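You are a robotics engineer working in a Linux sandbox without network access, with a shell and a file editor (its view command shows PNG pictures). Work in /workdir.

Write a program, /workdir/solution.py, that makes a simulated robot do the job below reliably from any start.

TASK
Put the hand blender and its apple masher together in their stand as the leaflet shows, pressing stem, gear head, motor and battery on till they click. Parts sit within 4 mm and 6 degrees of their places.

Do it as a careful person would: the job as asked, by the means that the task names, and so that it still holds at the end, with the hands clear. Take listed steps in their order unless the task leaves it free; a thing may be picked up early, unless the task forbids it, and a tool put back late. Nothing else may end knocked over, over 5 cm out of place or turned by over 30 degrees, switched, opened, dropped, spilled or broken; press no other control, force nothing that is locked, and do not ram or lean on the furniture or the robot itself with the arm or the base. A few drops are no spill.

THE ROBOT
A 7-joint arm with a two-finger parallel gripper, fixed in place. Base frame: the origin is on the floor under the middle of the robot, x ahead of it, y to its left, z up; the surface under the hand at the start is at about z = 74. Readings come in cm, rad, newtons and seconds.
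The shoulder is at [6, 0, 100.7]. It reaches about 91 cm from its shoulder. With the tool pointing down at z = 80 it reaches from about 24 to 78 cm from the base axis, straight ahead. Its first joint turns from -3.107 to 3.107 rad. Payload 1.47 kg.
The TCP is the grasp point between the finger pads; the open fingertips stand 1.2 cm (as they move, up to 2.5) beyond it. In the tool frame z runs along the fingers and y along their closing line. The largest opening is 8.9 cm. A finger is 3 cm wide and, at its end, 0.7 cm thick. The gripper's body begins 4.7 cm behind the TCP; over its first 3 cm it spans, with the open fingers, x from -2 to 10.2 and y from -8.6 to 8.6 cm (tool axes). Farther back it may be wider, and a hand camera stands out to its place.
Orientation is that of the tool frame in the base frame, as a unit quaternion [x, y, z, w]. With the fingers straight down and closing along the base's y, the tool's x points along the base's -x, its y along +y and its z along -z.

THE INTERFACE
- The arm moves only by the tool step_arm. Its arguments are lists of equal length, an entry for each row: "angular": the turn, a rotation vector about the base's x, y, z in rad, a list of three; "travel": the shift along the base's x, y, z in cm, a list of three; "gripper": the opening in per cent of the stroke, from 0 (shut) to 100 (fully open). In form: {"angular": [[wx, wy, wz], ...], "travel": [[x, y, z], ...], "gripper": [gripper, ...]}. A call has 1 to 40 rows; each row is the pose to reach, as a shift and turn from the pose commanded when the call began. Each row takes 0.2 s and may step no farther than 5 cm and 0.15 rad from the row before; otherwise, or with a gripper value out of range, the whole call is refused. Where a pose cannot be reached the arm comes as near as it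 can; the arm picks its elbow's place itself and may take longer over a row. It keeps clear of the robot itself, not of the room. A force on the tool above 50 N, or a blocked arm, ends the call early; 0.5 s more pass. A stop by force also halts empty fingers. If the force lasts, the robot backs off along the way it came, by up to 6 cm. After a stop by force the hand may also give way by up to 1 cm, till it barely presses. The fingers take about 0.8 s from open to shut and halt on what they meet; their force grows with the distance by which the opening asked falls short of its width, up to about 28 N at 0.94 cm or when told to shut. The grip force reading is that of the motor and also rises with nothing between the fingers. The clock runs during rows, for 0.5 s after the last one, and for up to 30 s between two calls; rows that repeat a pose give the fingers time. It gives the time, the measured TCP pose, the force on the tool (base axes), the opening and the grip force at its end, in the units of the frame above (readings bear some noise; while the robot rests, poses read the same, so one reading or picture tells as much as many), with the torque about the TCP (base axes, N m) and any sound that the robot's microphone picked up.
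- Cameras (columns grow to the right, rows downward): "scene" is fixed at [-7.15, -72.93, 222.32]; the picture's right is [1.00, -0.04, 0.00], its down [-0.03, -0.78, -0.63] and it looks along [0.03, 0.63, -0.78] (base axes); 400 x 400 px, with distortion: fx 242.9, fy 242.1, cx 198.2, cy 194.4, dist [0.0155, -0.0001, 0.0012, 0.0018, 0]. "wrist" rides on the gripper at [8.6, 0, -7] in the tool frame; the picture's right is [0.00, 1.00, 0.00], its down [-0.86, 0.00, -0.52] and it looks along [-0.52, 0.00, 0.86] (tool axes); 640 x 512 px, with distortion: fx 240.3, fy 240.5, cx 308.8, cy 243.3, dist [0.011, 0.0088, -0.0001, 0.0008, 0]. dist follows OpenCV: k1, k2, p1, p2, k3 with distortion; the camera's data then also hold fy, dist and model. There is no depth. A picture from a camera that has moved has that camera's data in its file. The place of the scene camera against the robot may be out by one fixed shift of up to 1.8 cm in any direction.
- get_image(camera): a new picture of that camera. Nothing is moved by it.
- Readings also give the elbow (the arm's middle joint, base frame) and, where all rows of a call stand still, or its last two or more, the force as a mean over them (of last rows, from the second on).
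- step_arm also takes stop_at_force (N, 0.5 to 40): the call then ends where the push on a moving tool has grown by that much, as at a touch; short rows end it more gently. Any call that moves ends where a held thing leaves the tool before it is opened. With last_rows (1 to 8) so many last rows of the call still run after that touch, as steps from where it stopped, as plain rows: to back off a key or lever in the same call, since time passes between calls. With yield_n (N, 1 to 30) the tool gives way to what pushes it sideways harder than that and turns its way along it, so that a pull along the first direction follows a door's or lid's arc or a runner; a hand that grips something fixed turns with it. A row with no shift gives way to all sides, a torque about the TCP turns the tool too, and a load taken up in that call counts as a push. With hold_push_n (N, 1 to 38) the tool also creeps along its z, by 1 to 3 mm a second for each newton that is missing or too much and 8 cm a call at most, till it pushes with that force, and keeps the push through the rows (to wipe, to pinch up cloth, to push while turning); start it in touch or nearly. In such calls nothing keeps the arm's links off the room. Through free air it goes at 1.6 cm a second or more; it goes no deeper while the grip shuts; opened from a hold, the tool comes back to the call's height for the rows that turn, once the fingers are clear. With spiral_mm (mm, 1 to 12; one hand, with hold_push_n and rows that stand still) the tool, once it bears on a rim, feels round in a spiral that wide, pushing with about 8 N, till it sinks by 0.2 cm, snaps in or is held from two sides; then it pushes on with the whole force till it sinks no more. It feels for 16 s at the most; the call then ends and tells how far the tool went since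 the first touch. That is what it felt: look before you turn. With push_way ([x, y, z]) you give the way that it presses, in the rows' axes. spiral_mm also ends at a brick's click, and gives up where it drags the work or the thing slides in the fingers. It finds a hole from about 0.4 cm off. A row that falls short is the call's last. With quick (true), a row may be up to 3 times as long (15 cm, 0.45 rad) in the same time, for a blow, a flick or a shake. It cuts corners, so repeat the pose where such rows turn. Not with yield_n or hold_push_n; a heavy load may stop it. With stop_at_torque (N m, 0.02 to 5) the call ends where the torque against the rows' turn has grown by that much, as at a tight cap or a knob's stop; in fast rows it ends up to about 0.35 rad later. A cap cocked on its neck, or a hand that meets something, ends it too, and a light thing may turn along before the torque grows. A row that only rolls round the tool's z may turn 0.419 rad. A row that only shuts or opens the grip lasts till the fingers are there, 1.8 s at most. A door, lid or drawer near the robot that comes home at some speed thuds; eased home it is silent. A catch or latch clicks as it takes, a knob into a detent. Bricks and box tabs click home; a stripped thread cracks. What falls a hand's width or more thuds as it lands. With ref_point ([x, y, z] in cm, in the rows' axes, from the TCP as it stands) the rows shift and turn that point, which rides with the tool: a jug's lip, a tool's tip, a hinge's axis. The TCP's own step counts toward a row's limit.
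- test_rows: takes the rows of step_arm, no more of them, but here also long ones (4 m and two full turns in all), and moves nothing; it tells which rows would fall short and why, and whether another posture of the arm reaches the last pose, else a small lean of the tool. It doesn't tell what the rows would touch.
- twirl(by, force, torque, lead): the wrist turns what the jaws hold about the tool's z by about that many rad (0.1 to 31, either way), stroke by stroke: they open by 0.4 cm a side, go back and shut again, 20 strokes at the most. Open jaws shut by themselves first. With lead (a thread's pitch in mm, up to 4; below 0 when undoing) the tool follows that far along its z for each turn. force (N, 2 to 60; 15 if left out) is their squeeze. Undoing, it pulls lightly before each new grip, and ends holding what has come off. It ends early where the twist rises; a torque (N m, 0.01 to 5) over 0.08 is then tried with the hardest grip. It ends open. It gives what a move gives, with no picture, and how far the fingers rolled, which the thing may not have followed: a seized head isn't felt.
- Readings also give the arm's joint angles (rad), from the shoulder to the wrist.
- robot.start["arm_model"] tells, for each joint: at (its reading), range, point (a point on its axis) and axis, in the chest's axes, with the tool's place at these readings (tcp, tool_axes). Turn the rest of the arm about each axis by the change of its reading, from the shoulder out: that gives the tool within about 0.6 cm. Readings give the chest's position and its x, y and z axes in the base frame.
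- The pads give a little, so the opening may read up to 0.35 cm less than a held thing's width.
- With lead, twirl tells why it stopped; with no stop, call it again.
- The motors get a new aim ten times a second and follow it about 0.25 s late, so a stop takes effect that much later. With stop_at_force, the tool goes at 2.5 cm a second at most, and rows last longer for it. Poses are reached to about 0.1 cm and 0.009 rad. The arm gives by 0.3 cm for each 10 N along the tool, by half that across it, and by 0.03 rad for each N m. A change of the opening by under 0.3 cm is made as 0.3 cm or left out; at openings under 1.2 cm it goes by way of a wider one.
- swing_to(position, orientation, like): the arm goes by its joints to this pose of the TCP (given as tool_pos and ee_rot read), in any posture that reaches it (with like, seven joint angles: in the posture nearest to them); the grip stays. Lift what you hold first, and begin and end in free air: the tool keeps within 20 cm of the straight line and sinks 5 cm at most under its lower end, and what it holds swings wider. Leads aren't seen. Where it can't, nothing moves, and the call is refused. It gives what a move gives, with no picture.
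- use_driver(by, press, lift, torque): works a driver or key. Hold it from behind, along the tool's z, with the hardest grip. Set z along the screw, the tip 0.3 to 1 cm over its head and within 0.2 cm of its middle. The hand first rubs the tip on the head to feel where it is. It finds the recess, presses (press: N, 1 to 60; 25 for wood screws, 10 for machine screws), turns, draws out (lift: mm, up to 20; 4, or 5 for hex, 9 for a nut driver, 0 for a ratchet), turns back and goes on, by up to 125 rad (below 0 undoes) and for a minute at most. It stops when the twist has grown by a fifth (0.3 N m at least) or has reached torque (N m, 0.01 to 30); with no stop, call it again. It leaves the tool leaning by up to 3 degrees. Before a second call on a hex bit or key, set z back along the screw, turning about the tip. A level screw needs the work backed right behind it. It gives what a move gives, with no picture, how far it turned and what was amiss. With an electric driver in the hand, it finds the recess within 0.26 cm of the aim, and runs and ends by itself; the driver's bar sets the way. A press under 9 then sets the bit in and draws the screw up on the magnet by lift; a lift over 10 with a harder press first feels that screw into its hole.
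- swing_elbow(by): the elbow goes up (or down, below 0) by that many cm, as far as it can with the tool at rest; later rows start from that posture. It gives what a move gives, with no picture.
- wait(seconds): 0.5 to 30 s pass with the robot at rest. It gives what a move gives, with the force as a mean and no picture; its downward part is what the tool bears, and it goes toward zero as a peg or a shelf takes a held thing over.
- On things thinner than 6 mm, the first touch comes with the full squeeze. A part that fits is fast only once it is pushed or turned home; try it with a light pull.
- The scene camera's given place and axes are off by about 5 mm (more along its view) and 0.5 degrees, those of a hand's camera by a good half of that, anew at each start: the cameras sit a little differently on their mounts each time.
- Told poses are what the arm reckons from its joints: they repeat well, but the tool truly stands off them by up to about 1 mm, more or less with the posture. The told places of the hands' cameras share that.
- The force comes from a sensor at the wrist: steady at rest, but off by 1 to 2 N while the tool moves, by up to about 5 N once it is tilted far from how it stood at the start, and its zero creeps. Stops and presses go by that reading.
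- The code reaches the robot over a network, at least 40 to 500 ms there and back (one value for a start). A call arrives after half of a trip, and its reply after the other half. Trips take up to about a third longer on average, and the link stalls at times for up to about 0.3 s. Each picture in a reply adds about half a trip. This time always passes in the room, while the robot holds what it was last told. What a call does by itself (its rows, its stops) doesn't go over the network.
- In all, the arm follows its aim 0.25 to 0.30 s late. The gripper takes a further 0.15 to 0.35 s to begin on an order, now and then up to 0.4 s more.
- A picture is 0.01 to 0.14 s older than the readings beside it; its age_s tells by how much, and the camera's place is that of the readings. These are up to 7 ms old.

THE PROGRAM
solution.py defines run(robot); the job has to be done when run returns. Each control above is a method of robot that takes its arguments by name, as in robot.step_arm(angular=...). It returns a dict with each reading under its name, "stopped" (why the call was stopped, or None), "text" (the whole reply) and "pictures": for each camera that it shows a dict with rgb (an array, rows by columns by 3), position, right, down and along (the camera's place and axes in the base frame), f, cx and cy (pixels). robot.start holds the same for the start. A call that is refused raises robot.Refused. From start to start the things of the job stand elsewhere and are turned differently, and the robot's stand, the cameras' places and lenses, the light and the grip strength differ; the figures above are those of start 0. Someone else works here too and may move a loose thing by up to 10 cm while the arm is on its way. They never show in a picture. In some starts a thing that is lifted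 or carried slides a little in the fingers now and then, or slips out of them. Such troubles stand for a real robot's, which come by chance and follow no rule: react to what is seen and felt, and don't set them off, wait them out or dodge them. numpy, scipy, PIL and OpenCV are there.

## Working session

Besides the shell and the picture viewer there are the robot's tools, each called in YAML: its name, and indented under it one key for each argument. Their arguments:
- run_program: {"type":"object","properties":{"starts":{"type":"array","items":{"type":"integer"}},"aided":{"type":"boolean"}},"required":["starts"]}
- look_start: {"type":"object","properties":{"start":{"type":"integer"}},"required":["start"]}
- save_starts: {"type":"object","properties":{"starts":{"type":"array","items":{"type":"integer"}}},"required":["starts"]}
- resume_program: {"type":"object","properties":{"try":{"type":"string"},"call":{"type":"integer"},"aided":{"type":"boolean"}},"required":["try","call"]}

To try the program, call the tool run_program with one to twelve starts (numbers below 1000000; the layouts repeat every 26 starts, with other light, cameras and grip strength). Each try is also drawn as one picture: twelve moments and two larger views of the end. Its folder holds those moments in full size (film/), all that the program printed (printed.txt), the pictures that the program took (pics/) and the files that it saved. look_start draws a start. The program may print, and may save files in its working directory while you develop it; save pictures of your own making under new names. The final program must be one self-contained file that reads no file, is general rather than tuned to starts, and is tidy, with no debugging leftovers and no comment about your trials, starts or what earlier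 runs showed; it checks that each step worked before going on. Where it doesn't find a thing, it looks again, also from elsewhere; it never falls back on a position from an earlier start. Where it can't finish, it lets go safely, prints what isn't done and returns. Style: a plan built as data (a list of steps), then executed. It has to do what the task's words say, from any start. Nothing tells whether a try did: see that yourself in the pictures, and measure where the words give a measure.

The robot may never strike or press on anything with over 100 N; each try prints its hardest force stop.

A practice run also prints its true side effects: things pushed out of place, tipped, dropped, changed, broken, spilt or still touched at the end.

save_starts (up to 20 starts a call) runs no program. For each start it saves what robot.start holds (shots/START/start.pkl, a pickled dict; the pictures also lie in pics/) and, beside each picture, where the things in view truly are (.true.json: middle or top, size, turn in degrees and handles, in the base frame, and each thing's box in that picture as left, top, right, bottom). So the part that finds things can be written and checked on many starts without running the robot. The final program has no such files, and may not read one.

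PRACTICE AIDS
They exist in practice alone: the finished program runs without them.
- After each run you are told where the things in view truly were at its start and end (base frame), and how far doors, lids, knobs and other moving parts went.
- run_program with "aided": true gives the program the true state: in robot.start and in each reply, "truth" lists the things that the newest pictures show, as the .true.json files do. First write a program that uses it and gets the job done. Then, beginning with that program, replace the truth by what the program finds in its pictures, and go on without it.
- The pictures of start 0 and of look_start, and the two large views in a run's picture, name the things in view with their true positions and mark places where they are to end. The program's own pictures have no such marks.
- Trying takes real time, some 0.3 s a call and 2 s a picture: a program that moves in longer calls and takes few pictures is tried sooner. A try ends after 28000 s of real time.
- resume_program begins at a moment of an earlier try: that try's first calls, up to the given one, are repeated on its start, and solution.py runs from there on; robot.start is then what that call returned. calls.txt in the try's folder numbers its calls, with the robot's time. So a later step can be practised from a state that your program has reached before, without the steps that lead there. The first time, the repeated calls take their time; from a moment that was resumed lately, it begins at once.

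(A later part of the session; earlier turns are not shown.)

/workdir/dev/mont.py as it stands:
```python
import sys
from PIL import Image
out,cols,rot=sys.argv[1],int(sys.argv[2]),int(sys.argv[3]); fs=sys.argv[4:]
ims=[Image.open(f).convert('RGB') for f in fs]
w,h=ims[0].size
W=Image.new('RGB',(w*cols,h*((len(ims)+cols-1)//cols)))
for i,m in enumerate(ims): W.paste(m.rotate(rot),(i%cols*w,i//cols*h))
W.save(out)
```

View /workdir/pics/leaf.png

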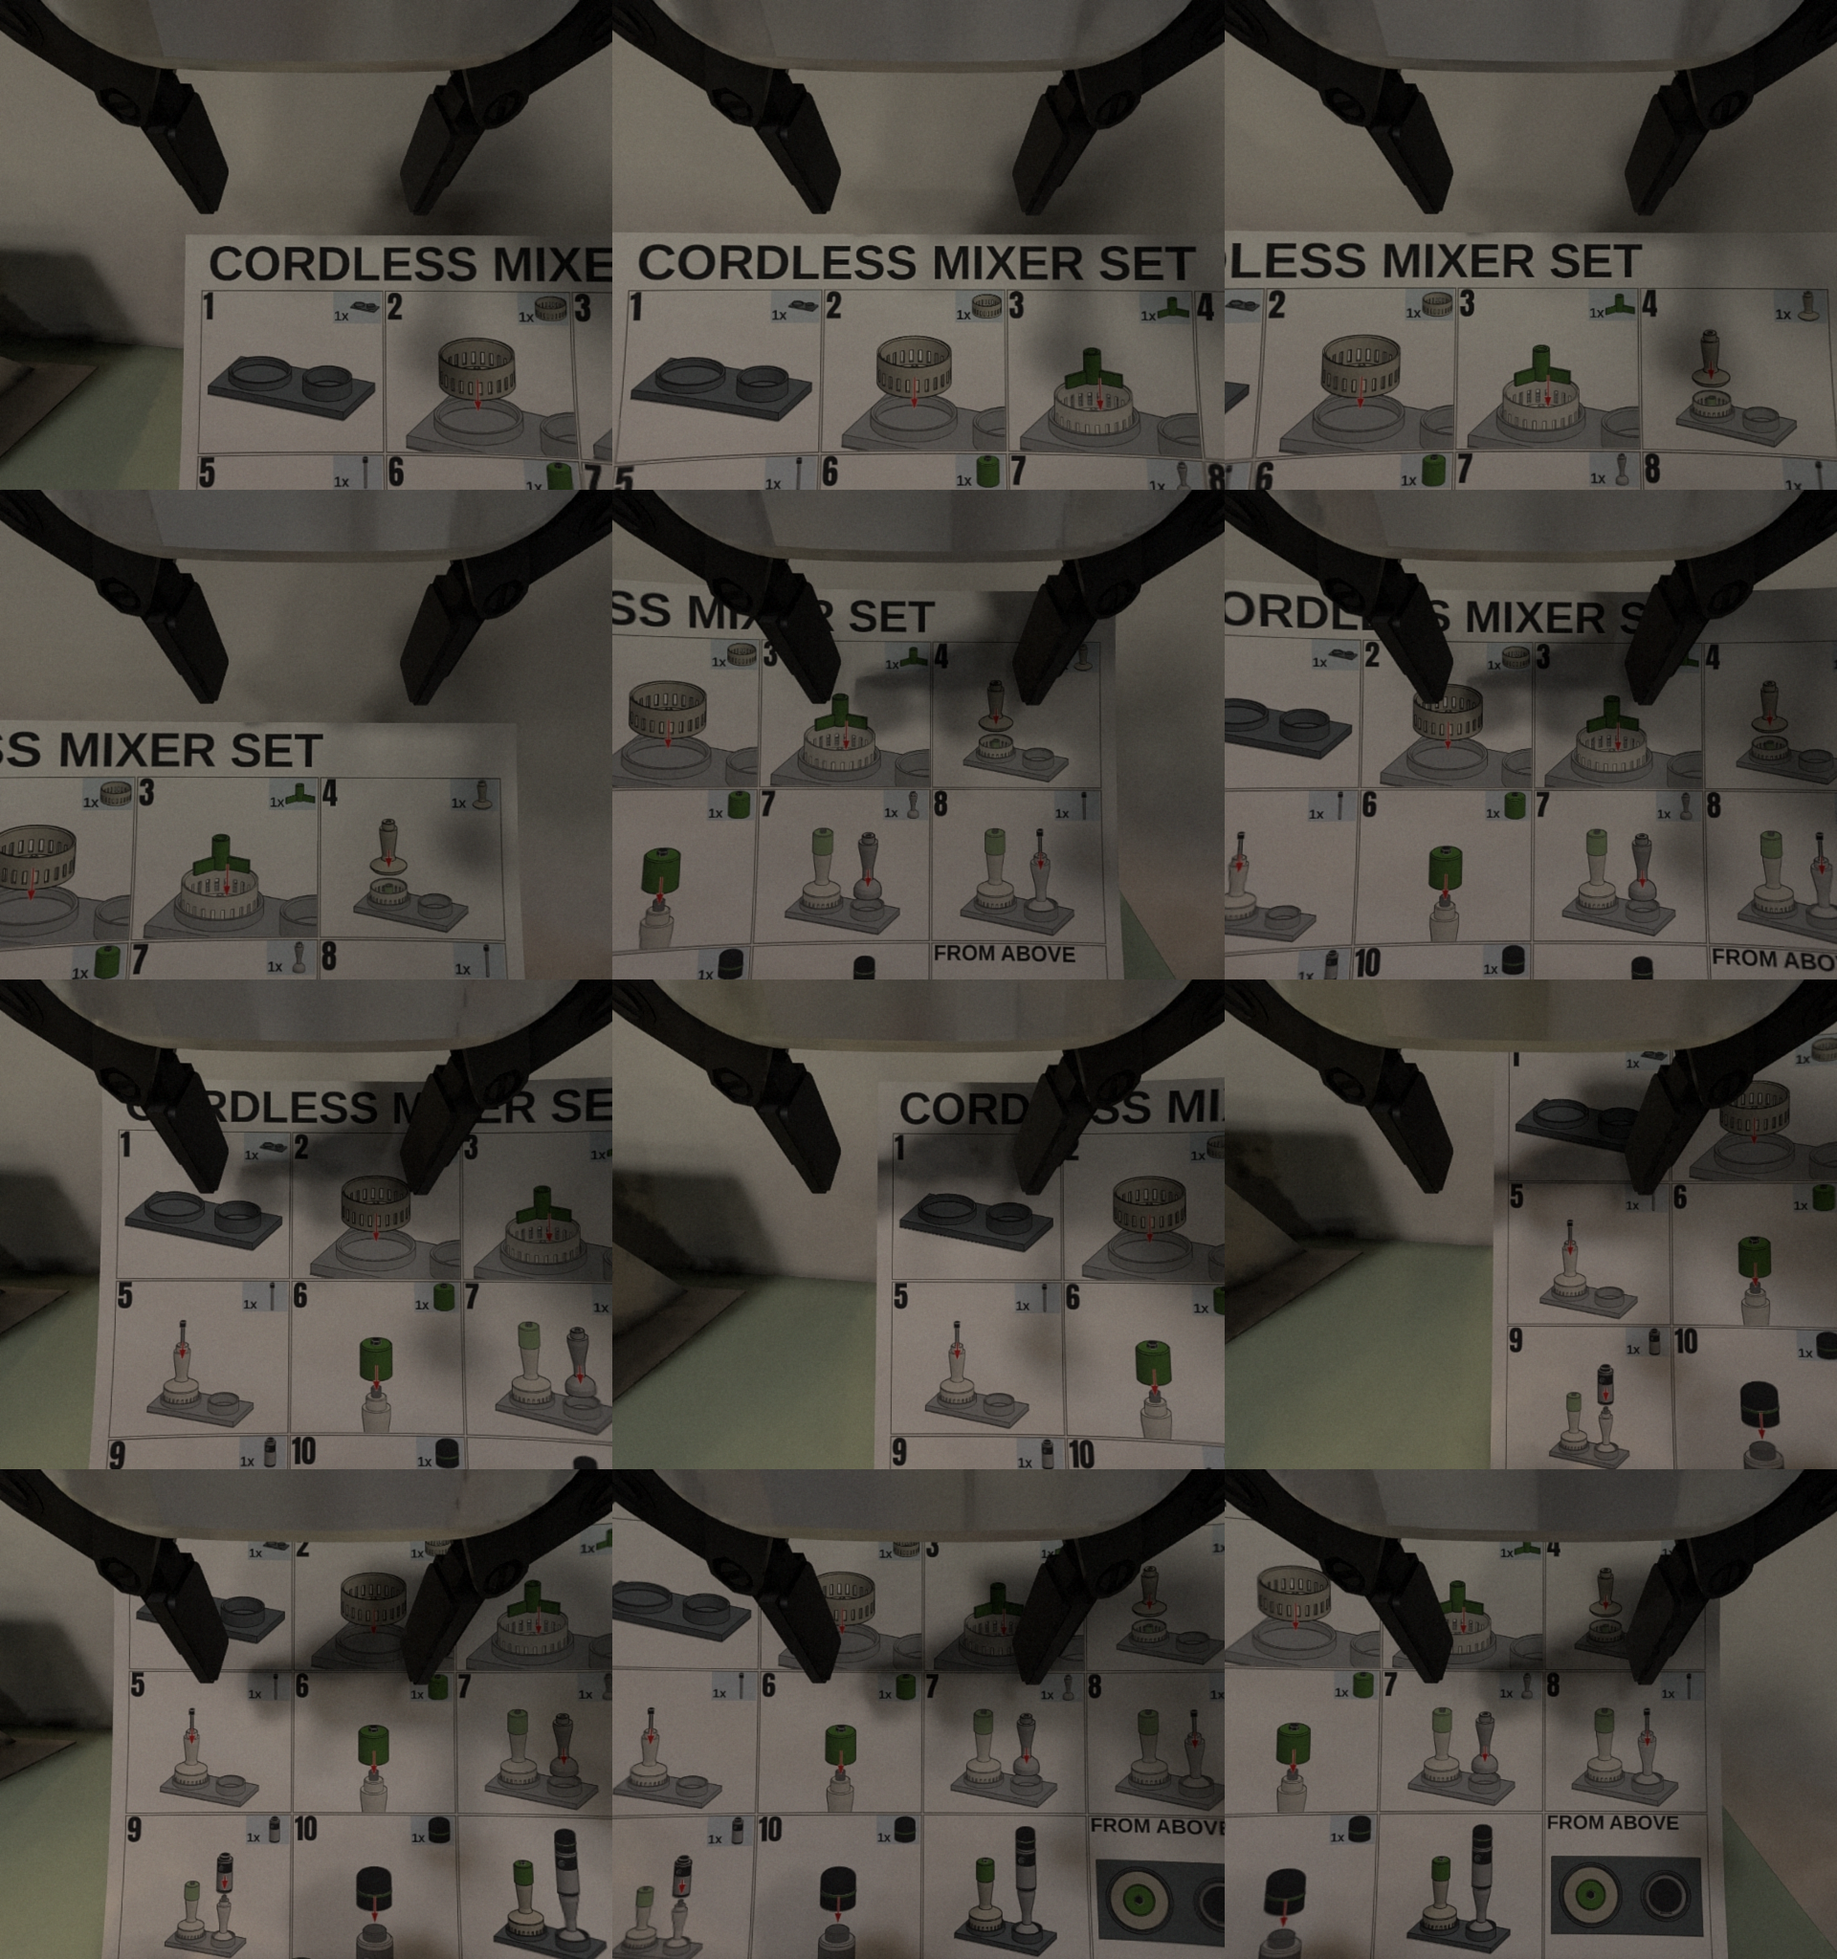

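```bash
cd /workdir; python3 -c "
from PIL import Image
import numpy as np
def crop(f,box,s):
    m=Image.open('runs/004_start17/pics/'+f).convert('RGB').rotate(180).crop(box)
    a=np.clip(np.array(m.resize((m.width*s,m.height*s),Image.BICUBIC)).astype(float)*2.0,0,255).astype('uint8')
    return Image.fromarray(a)
W=Image.new('RGB',(1920,1400))
W.paste(crop('026_wrist.png',(0,200,640,512),3),(0,0))
W.paste(crop('006_wrist.png',(0,300,640,480),3),(0,936))
W.save('pics/z.png')
"; head -c 3000 runs/004_start17/printed.txt | tail -c 1200
```

```text
04, -0.04] gap 8.87 0.0 q [1.189, -1.126, -0.93, 2.274, -1.037, 1.23, -2.697] stop None {"joints allow a turn about the tool's z of": [6.283, -0.349]}
clock: 1.4
tool_pos: [49.96, -8.01, 107.96]
ee_rot: [-0.05, 0.965, 0.013, 0.257]
force: [0.3, 0.6, 0.2]
torque: [-0.06, 0.04, -0.04]
finger_gap: 8.87
finger_force: 0.0
joint angles: [1.189, -1.126, -0.93, 2.274, -1.037, 1.23, -2.697]
elbow: [0.48, -24.89, 116.12]
joints allow a turn about the tool's z of: [6.283, -0.349]
chest position: [0.0, -0.0, 100.7]
chest axes: [[1.0, 0.0, 0.0], [0.0, 1.0, 0.0], [0.0, 0.0, 1.0]]
dict_keys(['stopped', 'text', 'clock', 'tool_pos', 'ee_rot', 'force', 'torque', 'finger_gap', 'finger_force', 'joint angles', 'elbow', "joints allow a turn about the tool's z of", 'chest position', 'chest axes', 'truth', 'pictures']) dict_keys([])
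[ 77.09    6.291 103.888] t 3.6 p [77.1, 6.29, 103.94] F [0.5, 0.2, 0.3] T [-0.02, 0.03, -0.01] gap 8.87 0.0 q [2.403, -0.934, -1.737, 1.356, -1.168, 1.107, -2.62] stop None {"joints allow a turn about the tool's z of": [6.109, -0.349]}
[ 78.083  -3.157 103.888] t 5.2 p [78.07, -3.17, 103.88] F [0.3, 0.3, 0.3] T [-0.03, 0.05, -0.02] gap 8.87 0.0 q [2.279, -0.986, -1.712, 1.307
```

View /workdir/pics/z.png

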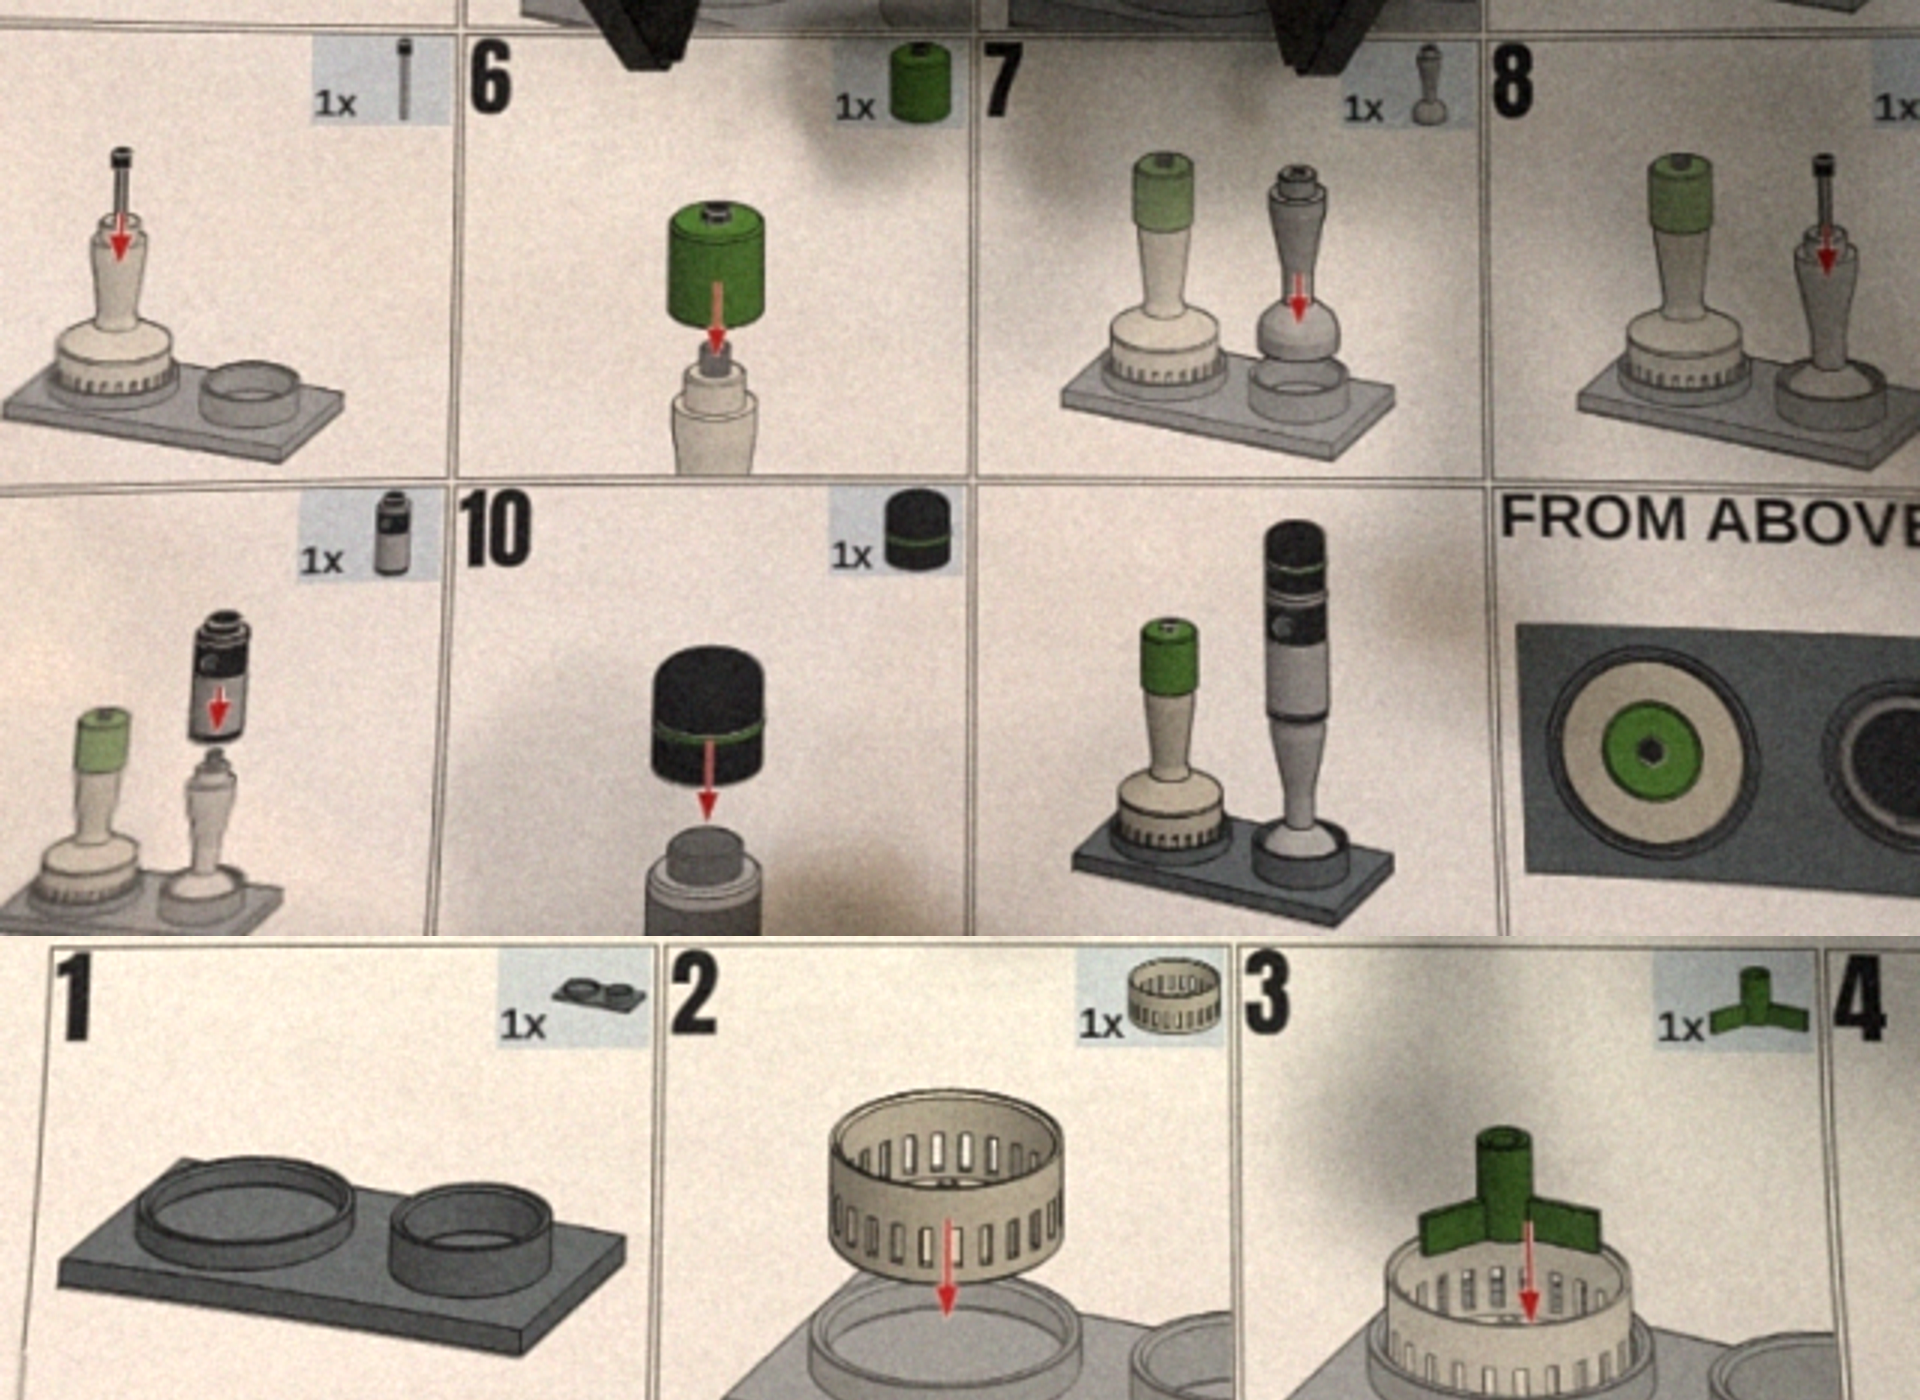

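View /workdir/runs/004_start17/film.png

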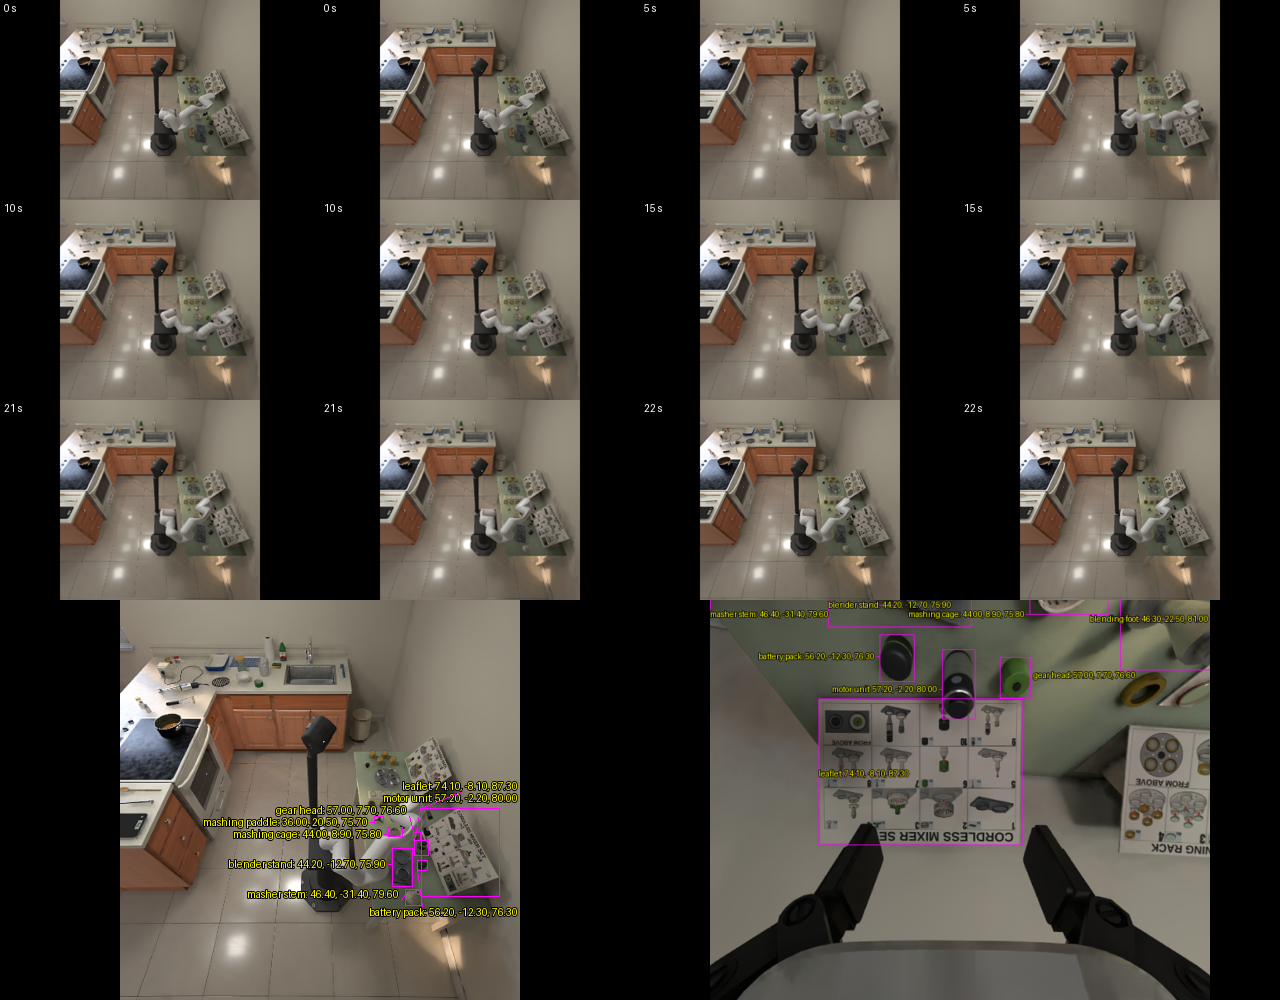

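```bash
cd /workdir; ls -la runs/004_start17/film; head -1 runs/004_start17/printed.txt
```

```text
total 2104
drwxr-xr-x 2 agent agent   4096 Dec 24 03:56 .
drwxr-xr-x 4 agent agent   4096 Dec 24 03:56 ..
-rw-r--r-- 1 agent agent 189644 Jan  1  1970 00_0s.png
-rw-r--r-- 1 agent agent 189644 Jan  1  1970 01_0s.png
-rw-r--r-- 1 agent agent 171015 Jan  1  1970 02_5s.png
-rw-r--r-- 1 agent agent 171015 Jan  1  1970 03_5s.png
-rw-r--r-- 1 agent agent 170157 Jan  1  1970 04_10s.png
-rw-r--r-- 1 agent agent 170157 Jan  1  1970 05_10s.png
-rw-r--r-- 1 agent agent 170844 Jan  1  1970 06_15s.png
-rw-r--r-- 1 agent agent 170844 Jan  1  1970 07_15s.png
-rw-r--r-- 1 agent agent 171046 Jan  1  1970 08_21s.png
-rw-r--r-- 1 agent agent 171046 Jan  1  1970 09_21s.png
-rw-r--r-- 1 agent agent 189783 Jan  1  1970 10_22s.png
-rw-r--r-- 1 agent agent 189783 Jan  1  1970 11_22s.png
[{'name': 'blender stand', 'centre': [44.2, -12.7, 75.9], 'size': [22.0, 11.0, 3.8], 'yaw': -100.0, 'tilt': 0, 'foot_top_z': [74.0, 77.8]}, {'name': 'mashing cage', 'centre': [44.0, 8.9, 75.8], 'size': [8.0, 8.0, 3.6], 'yaw': -94.0, 'tilt': 0, 'foot_top_z': [74.0, 77.6]}, {'name': 'mashing paddle', 'centre': [36.0, 20.5, 75.7], 'size': [5.2, 6.0, 3.4], 'yaw': -49.0, 'tilt': 0, 'foot_top_z': [74.0, 77.4]}, {'name': 'drive rod', 'centre': [32.5, -9.8, 78.7], 'size': [1.4, 1.4, 8.5], 'yaw': 86.0, 'tilt': 0, 'foot_top_z': [74.5, 83.0]}, {'name': 'blending foot', 'centre': [46.3, 22.5, 81.0], 'size': [6.0, 5.8, 14.1], 'yaw': -91.0, 'tilt': 0, 'foot_top_z': [74.0, 88.1]}, {'name': 'drive rod', 'centre': [32.2, -15.8, 78.7], 'size': [1.4, 1.4, 8.5], 'yaw': 86.0, 'tilt': 0, 'foot_top_z': [74.5, 83.0]}, {'name': 'masher stem', 'centre': [46.4, -31.4, 79.6], 'size': [8.0, 8.0, 11.3], 'yaw': 115.0, 'tilt': 0, 'foot_top_z':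 [74.0, 85.3]}, {'name': 'gear head', 'centre': [57.0, 7.7, 76.6], 'size': [4.4, 4.4, 5.2], 'yaw': 152.0, 'tilt': 0, 'foot_top_z': [74.0, 79.2]}, {'name': 'motor unit', 'centre': [57.2, -2.2, 80.0], 'size': [4.8, 4.8, 12.0], 'yaw': -76.0, 'tilt': 0, 'foot_top_z': [74.0, 86.0]}, {'name': 'battery pack', 'centre': [56.2, -12.3, 76.3], 'size': [4.8, 4.8, 4.7], 'yaw': -115.0, 'tilt': 0, 'foot_top_z': [74.0, 78.7]}, {'name': 'rod holder', 'centre': [32.4, -12.8, 75.6], 'size': [10.0, 5.0, 3.2], 'yaw': -94.0, 'tilt': 0, 'foot_top_z': [74.0, 77.2]}, {'name': 'leaflet', 'centre': [74.1, -8.1, 87.3], 'size': [42.0, 19.3, 26.5], 'yaw': -84.0, 'tilt': 0, 'foot_top_z': [74.0, 100.5]}, {'name': 'screw band', 'centre': [40.5, 33.3, 75.0], 'size': [5.7, 5.7, 2.1], 'yaw': 90.0, 'tilt': 0, 'foot_top_z': [74.0, 76.1]}]
```

```bash
cd /workdir; cat > dev/base.py <<'EOF'
import numpy as np, cv2, json, pickle
from scipy.spatial.transform import Rotation as Rot
np.set_printoptions(precision=3, suppress=True, linewidth=160)
def Rz(a): return Rot.from_rotvec([0,0,a]).as_matrix()
def Ry(a): return Rot.from_rotvec([0,a,0]).as_matrix()
def ori(yaw=0., pitch=0.):
    "yaw: heading of tool x (camera side); pitch: fingers lean toward that heading"
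    return Rz(np.radians(yaw)) @ Ry(-np.radians(pitch)) @ np.diag([1.,-1.,-1.])
SKIP=('clock','tool_pos','force','torque','finger_gap','finger_force','joint angles','stopped','text','pictures','truth','ee_rot','elbow','chest position','chest axes','arm_model',"joints allow a turn about the tool's z of")
class Arm:
    def __init__(s, robot):
        s.r=robot; s.last=robot.start
        s.p=np.array(s.last['tool_pos'],float); R=Rot.from_quat(s.last['ee_rot']).as_matrix()
        s.yaw=np.degrees(np.arctan2(R[1,0],R[0,0])); s.pitch=np.degrees(np.arcsin(R[2,0]))
        s.g=100. if s.last['finger_force']<3 else 0.
    def show(s,tag=''):
        l=s.last
        print(tag,'t',l['clock'],'p',l['tool_pos'],'F',l['force'],'T',l['torque'],'gap',l['finger_gap'],l['finger_force'],'q',np.round(l['joint angles'],2).tolist(),l['stopped'] or '', {k:v for k,v in l.items() if k not in SKIP} or '')
    def swing(s,p,yaw,pitch):
        b=np.arctan2(p[1],p[0]-6)
        s.last=s.r.swing_to(position=list(p),orientation=Rot.from_matrix(ori(yaw,pitch)).as_quat().tolist(),like=[b,0,0,1.8,0,1.2,b-np.radians(yaw)])
        s.p=np.array(p,float); s.yaw=yaw; s.pitch=pitch
    def move(s,p=None,yaw=None,pitch=None,g=None,step=4.,astep=7,hold=0,**kw):
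        p=s.p if p is None else np.array(p,float); g=s.g if g is None else g
        yaw=s.yaw if yaw is None else yaw; pitch=s.pitch if pitch is None else pitch
        d=p-s.p
        n=int(max(1,np.ceil(np.linalg.norm(d)/step),np.ceil(np.hypot(yaw-s.yaw,pitch-s.pitch)/astep)))
        n=min(n,40-hold)
        fr=[(i+1)/n for i in range(n)]+[1]*hold
        R0=ori(s.yaw,s.pitch)
        s.last=s.r.step_arm(angular=[Rot.from_matrix(ori(s.yaw+f*(yaw-s.yaw),s.pitch+f*(pitch-s.pitch))@R0.T).as_rotvec().tolist() for f in fr],travel=[(d*f).tolist() for f in fr],gripper=[float(g)]*len(fr),**kw)
        s.p,s.yaw,s.pitch,s.g=p,yaw,pitch,g
        if s.last['stopped'] or 'hold_push_n' in kw or 'out of reach' in s.last['text']:
            s.p=np.array(s.last['tool_pos'],float)
        return s.last
    def pic(s):
        s.img=s.r.get_image(camera='wrist'); return s.img
EOF
cat dev/base.py > solution.py; cat >> solution.py <<'EOF'
def run(robot):
    a=Arm(robot)
    a.swing([40,0,108],0,30); a.show('swing'); a.pic()
    for p in [(36,-20,104),(55,-20,104),(55,20,104),(36,20,104)]:
        a.move(p); a.show(); a.pic()
    def close(x,y,z,yaw,pitch):
        a.move([a.p[0],a.p[1],96]); a.move([x,y,96],yaw,pitch); a.move([x,y,z],hold=2); a.show(str((x,y,z,yaw,pitch))); a.pic()
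    # stand
    close(46,-3.2,83,0,20); close(48.4,-3.2,85,90,0); close(48.4,-3.2,84,-90,0)
    # cage
    close(48.1,-21.1,80,-70,0); close(48,-20,81,-70,30)
    # battery
    close(41.1,-34,79,-90,0); close(41.1,-34,83,-90,0)
    # stem
    close(60.7,-22.3,84,-80,0);close(60.7,-22.3,88,-80,0); close(60.7,-22.3,88,-80,35)
    # rods
    close(35.7,-17.7,84,-150,0); close(35.7,-17.7,86,-60,0)
    # paddle
    close(34.3,11.1,77,140,0); close(34.3,11.1,79,140,35)
    # gear
    close(51.5,17.4,84,-30,0)
    # motor
    close(43.7,22.1,84,140,0);close(43.7,22.1,85,-10,0);close(43.7,22.1,89,80,0)
    # foot
    close(63.3,25.2,86,130,0);close(63.3,25.2,90,-80,0);close(63.3,25.2,91,60,35)
    a.move([a.p[0],a.p[1],100])
EOF
```

```text
(no output)
```

run_program:
  starts: [1]
  aided: true

```text
start 1: the program ran to its end; ended at 165 s after 95 calls; force stops 0; side effects: none; picture: runs/005_start1/film.png
truly, at the start (base frame, cm): blender stand middle [48.4, -3.2, 75.9], turned -85.0 degrees; mashing cage middle [48.1, -21.1, 75.8], turned 99.0 degrees; mashing paddle middle [34.3, 11.1, 75.7], turned 151.0 degrees; drive rod middle [37.2, -11.9, 78.7], turned 75.0 degrees; blending foot middle [63.3, 25.2, 81.0], turned -82.0 degrees; drive rod middle [35.7, -17.7, 78.7], turned 75.0 degrees; masher stem middle [60.7, -22.3, 79.6], turned -11.0 degrees; gear head middle [51.5, 17.4, 76.6], turned 98.0 degrees; motor unit middle [43.7, 22.1, 80.0], turned 79.0 degrees; battery pack middle [41.1, -34.0, 76.3], turned 84.0 degrees; rod holder middle [36.4, -14.8, 75.6], turned -105.0 degrees
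truly, at the end (base frame, cm): blender stand middle [48.4, -3.2, 75.9], turned -85.0 degrees; mashing cage middle [48.1, -21.1, 75.8], turned 99.0 degrees; mashing paddle middle [34.3, 11.1, 75.7], turned 151.0 degrees; blending foot middle [63.3, 25.2, 81.0], turned -82.0 degrees; masher stem middle [60.7, -22.3, 79.6], turned -11.0 degrees; gear head middle [51.5, 17.4, 76.6], turned 98.0 degrees; motor unit middle [43.7, 22.1, 80.0], turned 79.0 degrees; battery pack middle [41.1, -34.0, 76.3], turned 84.0 degrees; screw band middle [62.9, 33.3, 75.0], turned 90.0 degrees; screw band middle [54.2, 33.9, 75.0], turned 90.0 degrees; glass lid middle [62.5, 43.3, 75.4], turned 90.0 degrees; screw band middle [45.5, 33.3, 75.0], turned 90.0 degrees; glass lid middle [54.7, 43.3, 75.4], turned 90.0 degrees; lid board middle [50.8, 43.3, 74.4], turned 90.0 degrees; glass lid middle [46.9, 43.3, 75.4], turned 90.0 degrees; leaflet middle [80.0, -1.0, 87.3], turned -88.0 degrees
0) t 68.3 p [60.72, -22.25, 87.91] F [-0.3, 0.7, 0.1] T [-0.09, -0.04, 0.0] gap 8.89 0.0 q [0.19, 0.61, -0.72, 1.62, 0.44, 1.08, 0.74]  {'mean force': [-0.1, 0.17, 0.12]}
(60.7, -22.3, 88, -80, 35) t 73.8 p [60.7, -22.3, 88.03] F [0.2, 0.1, -0.1] T [-0.02, 0.04, -0.03] gap 8.89 0.1 q [0.66, 0.62, -1.01, 1.98, -0.1, 0.56, 1.28]  {'mean force': [0.09, 0.31, -0.3]}
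(35.7, -17.7, 84, -150, 0) t 80.1 p [35.78, -17.7, 84.0] F [0.1, 0.4, 0.2] T [-0.06, 0.02, 0.0] gap 8.89 0.0 q [1.58, 0.37, -2.09, 2.64, 0.48, 0.75, 1.72]  {'mean force': [0.3, -0.08, -0.37]}
(35.7, -17.7, 86, -60, 0) t 86.9 p [35.7, -17.7, 86.03] F [-0.3, 0.5, -0.2] T [-0.08, -0.05, 0.0] gap 8.89 0.1 q [1.99, 0.3, -2.51, 2.63, 0.26, 0.78, 0.31]  {'mean force': [0.41, 0.05, -0.29]}
(34.3, 11.1, 77, 140, 0) t 97.2 p [34.31, 11.11, 77.05] F [-0.1, 0.3, 0.3] T [-0.05, 0.01, 0.0] gap 8.89 0.1 q [2.42, 0.22, -1.94, 2.82, 0.48, 0.44, -2.4]  {'mean force': [0.48, 0.25, -0.26]}
(34.3, 11.1, 79, 140, 35) t 103.1 p [34.28, 11.11, 79.03] F [-0.3, 0.0, 0.2] T [-0.01, -0.04, -0.01] gap 8.89 0.1 q [2.51, -0.18, -2.42, 2.5, 0.37, 0.99, -2.61]  {'mean force': [0.33, 0.12, -0.34]}
(51.5, 17.4, 84, -30, 0) t 112.9 p [51.51, 17.39, 84.02] F [-0.3, 0.4, 0.1] T [-0.05, -0.03, 0.0] gap 8.89 0.0 q [1.6, 1.01, -1.49, 2.06, 1.09, 1.25, 0.17]  {'mean force': [0.23, 0.47, -0.16]}
(43.7, 22.1, 84, 140, 0) t 122.8 p [43.67, 22.11, 83.92] F [-0.2, 0.4, 0.3] T [-0.06, -0.01, 0.0] gap 8.89 0.1 q [1.8, 0.31, -1.28, 2.33, 0.43, 0.77, -2.23]  {'mean force': [0.27, 0.66, -0.19]}
(43.7, 22.1, 85, -10, 0) t 131.3 p [43.71, 22.16, 85.0] F [-0.3, 0.6, 0.3] T [-0.09, -0.03, 0.0] gap 8.89 0.0 q [1.95, 0.96, -1.6, 2.24, 1.05, 1.22, -0.03]  {'mean force': [0.16, 0.55, -0.29]}
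(43.7, 22.1, 89, 80, 0) t 137.8 p [43.7, 22.13, 89.03] F [-0.5, 0.6, 0.3] T [-0.09, -0.07, -0.01] gap 8.89 0.2 q [2.05, 0.52, -1.62, 2.25, 0.63, 1.02, -1.34]  {'mean force': [-0.06, 0.75, -0.36]}
(63.3, 25.2, 86, 130, 0) t 144.1 p [63.26, 25.22, 86.03] F [-0.3, 0.9, 0.4] T [-0.14, -0.03, 0.02] gap 8.89 0.1 q [1.03, 0.84, -0.89, 1.43, 0.67, 1.19, -2.22]  {'mean force': [-0.02, 0.8, 0.05]}
(63.3, 25.2, 90, -80, 0) t 154.0 p [63.28, 25.23, 90.01] F [-0.2, 0.5, 0.2] T [-0.07, -0.02, 0.01] gap 8.89 0.1 q [1.19, 1.1, -1.39, 1.35, 1.08, 1.51, 1.29]  {'mean force': [0.15, 0.61, -0.04]}
(63.3, 25.2, 91, 60, 35) t 162.7 p [63.32, 25.22, 90.99] F [-0.3, 0.6, 0.3] T [-0.09, 0.0, -0.04] gap 8.89 0.0 q [1.21, 0.59, -1.05, 1.88, 1.34, 0.89, -1.58]  {'mean force': [-0.11, 0.93, 0.15]}
```

```bash
cd /workdir; head -8 runs/005_start1/printed.txt | cut -c1-220; F=($(ls runs/005_start1/pics/*wrist.png)); echo ${F[@]##*/}; python3 dev/mont.py pics/a.png 3 0 ${F[@]:1:12};  python3 dev/mont.py pics/b.png 3 0 ${F[@]:13:3} ${F[@]:17:5} ${F[@]:23:4}
```

```text
swing t 3.6 p [40.02, -0.04, 107.95] F [-0.2, 0.6, 0.3] T [-0.09, 0.0, -0.04] gap 8.89 0.0 q [0.0, -0.91, -0.0, 2.63, -0.0, 0.9, 0.0]  
 t 5.9 p [35.95, -20.01, 104.02] F [-0.3, 0.6, 0.0] T [-0.08, -0.02, -0.04] gap 8.89 0.0 q [-0.11, -0.86, -0.54, 2.61, -0.16, 0.86, -0.51]  
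 t 8.1 p [55.03, -20.0, 103.92] F [-0.3, 0.9, 0.0] T [-0.12, -0.03, -0.06] gap 8.89 0.0 q [0.25, -0.19, -0.66, 2.18, 0.16, 0.64, -0.55]  
 t 11.1 p [55.01, 20.07, 104.0] F [0.0, 0.2, 0.0] T [-0.01, 0.0, 0.0] gap 8.89 0.1 q [0.28, -0.15, 0.17, 2.17, -0.32, 0.66, 0.65]  
 t 13.3 p [36.0, 20.01, 103.97] F [-0.1, 0.4, 0.2] T [-0.06, 0.02, -0.04] gap 8.89 0.1 q [0.46, -0.75, 0.25, 2.62, -0.2, 0.86, 0.78]  
(46, -3.2, 83, 0, 20) t 18.8 p [46.03, -3.26, 82.99] F [-0.5, 0.5, 0.3] T [-0.06, -0.04, -0.04] gap 8.89 0.1 q [0.4, -0.13, -0.53, 2.77, -0.12, 0.14, -0.02]  {'mean force': [-0.19, 0.68, 0.16]}
(48.4, -3.2, 85, 90, 0) t 25.9 p [48.37, -3.18, 84.97] F [-0.3, 0.5, 0.2] T [-0.07, -0.02, -0.01] gap 8.89 0.0 q [0.79, 0.05, -0.87, 2.37, 0.05, 0.74, -1.69]  {'mean force': [0.23, 0.6, -0.36]}
(48.4, -3.2, 84, -90, 0) t 35.2 p [48.38, -3.21, 83.97] F [-0.2, 0.4, 0.2] T [-0.07, -0.02, 0.01] gap 8.89 0.1 q [0.4, 0.06, -0.48, 2.38, 0.04, 0.7, 1.46]  {'mean force': [0.05, 0.56, -0.42]}
000_wrist.png 002_wrist.png 005_wrist.png 007_wrist.png 010_wrist.png 012_wrist.png 017_wrist.png 022_wrist.png 027_wrist.png 032_wrist.png 037_wrist.png 042_wrist.png 047_wrist.png 052_wrist.png 057_wrist.png 062_wrist.png 067_wrist.png 072_wrist.png 077_wrist.png 082_wrist.png 087_wrist.png 092_wrist.png 097_wrist.png 102_wrist.png 106_wrist.png 112_wrist.png 117_wrist.png
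```

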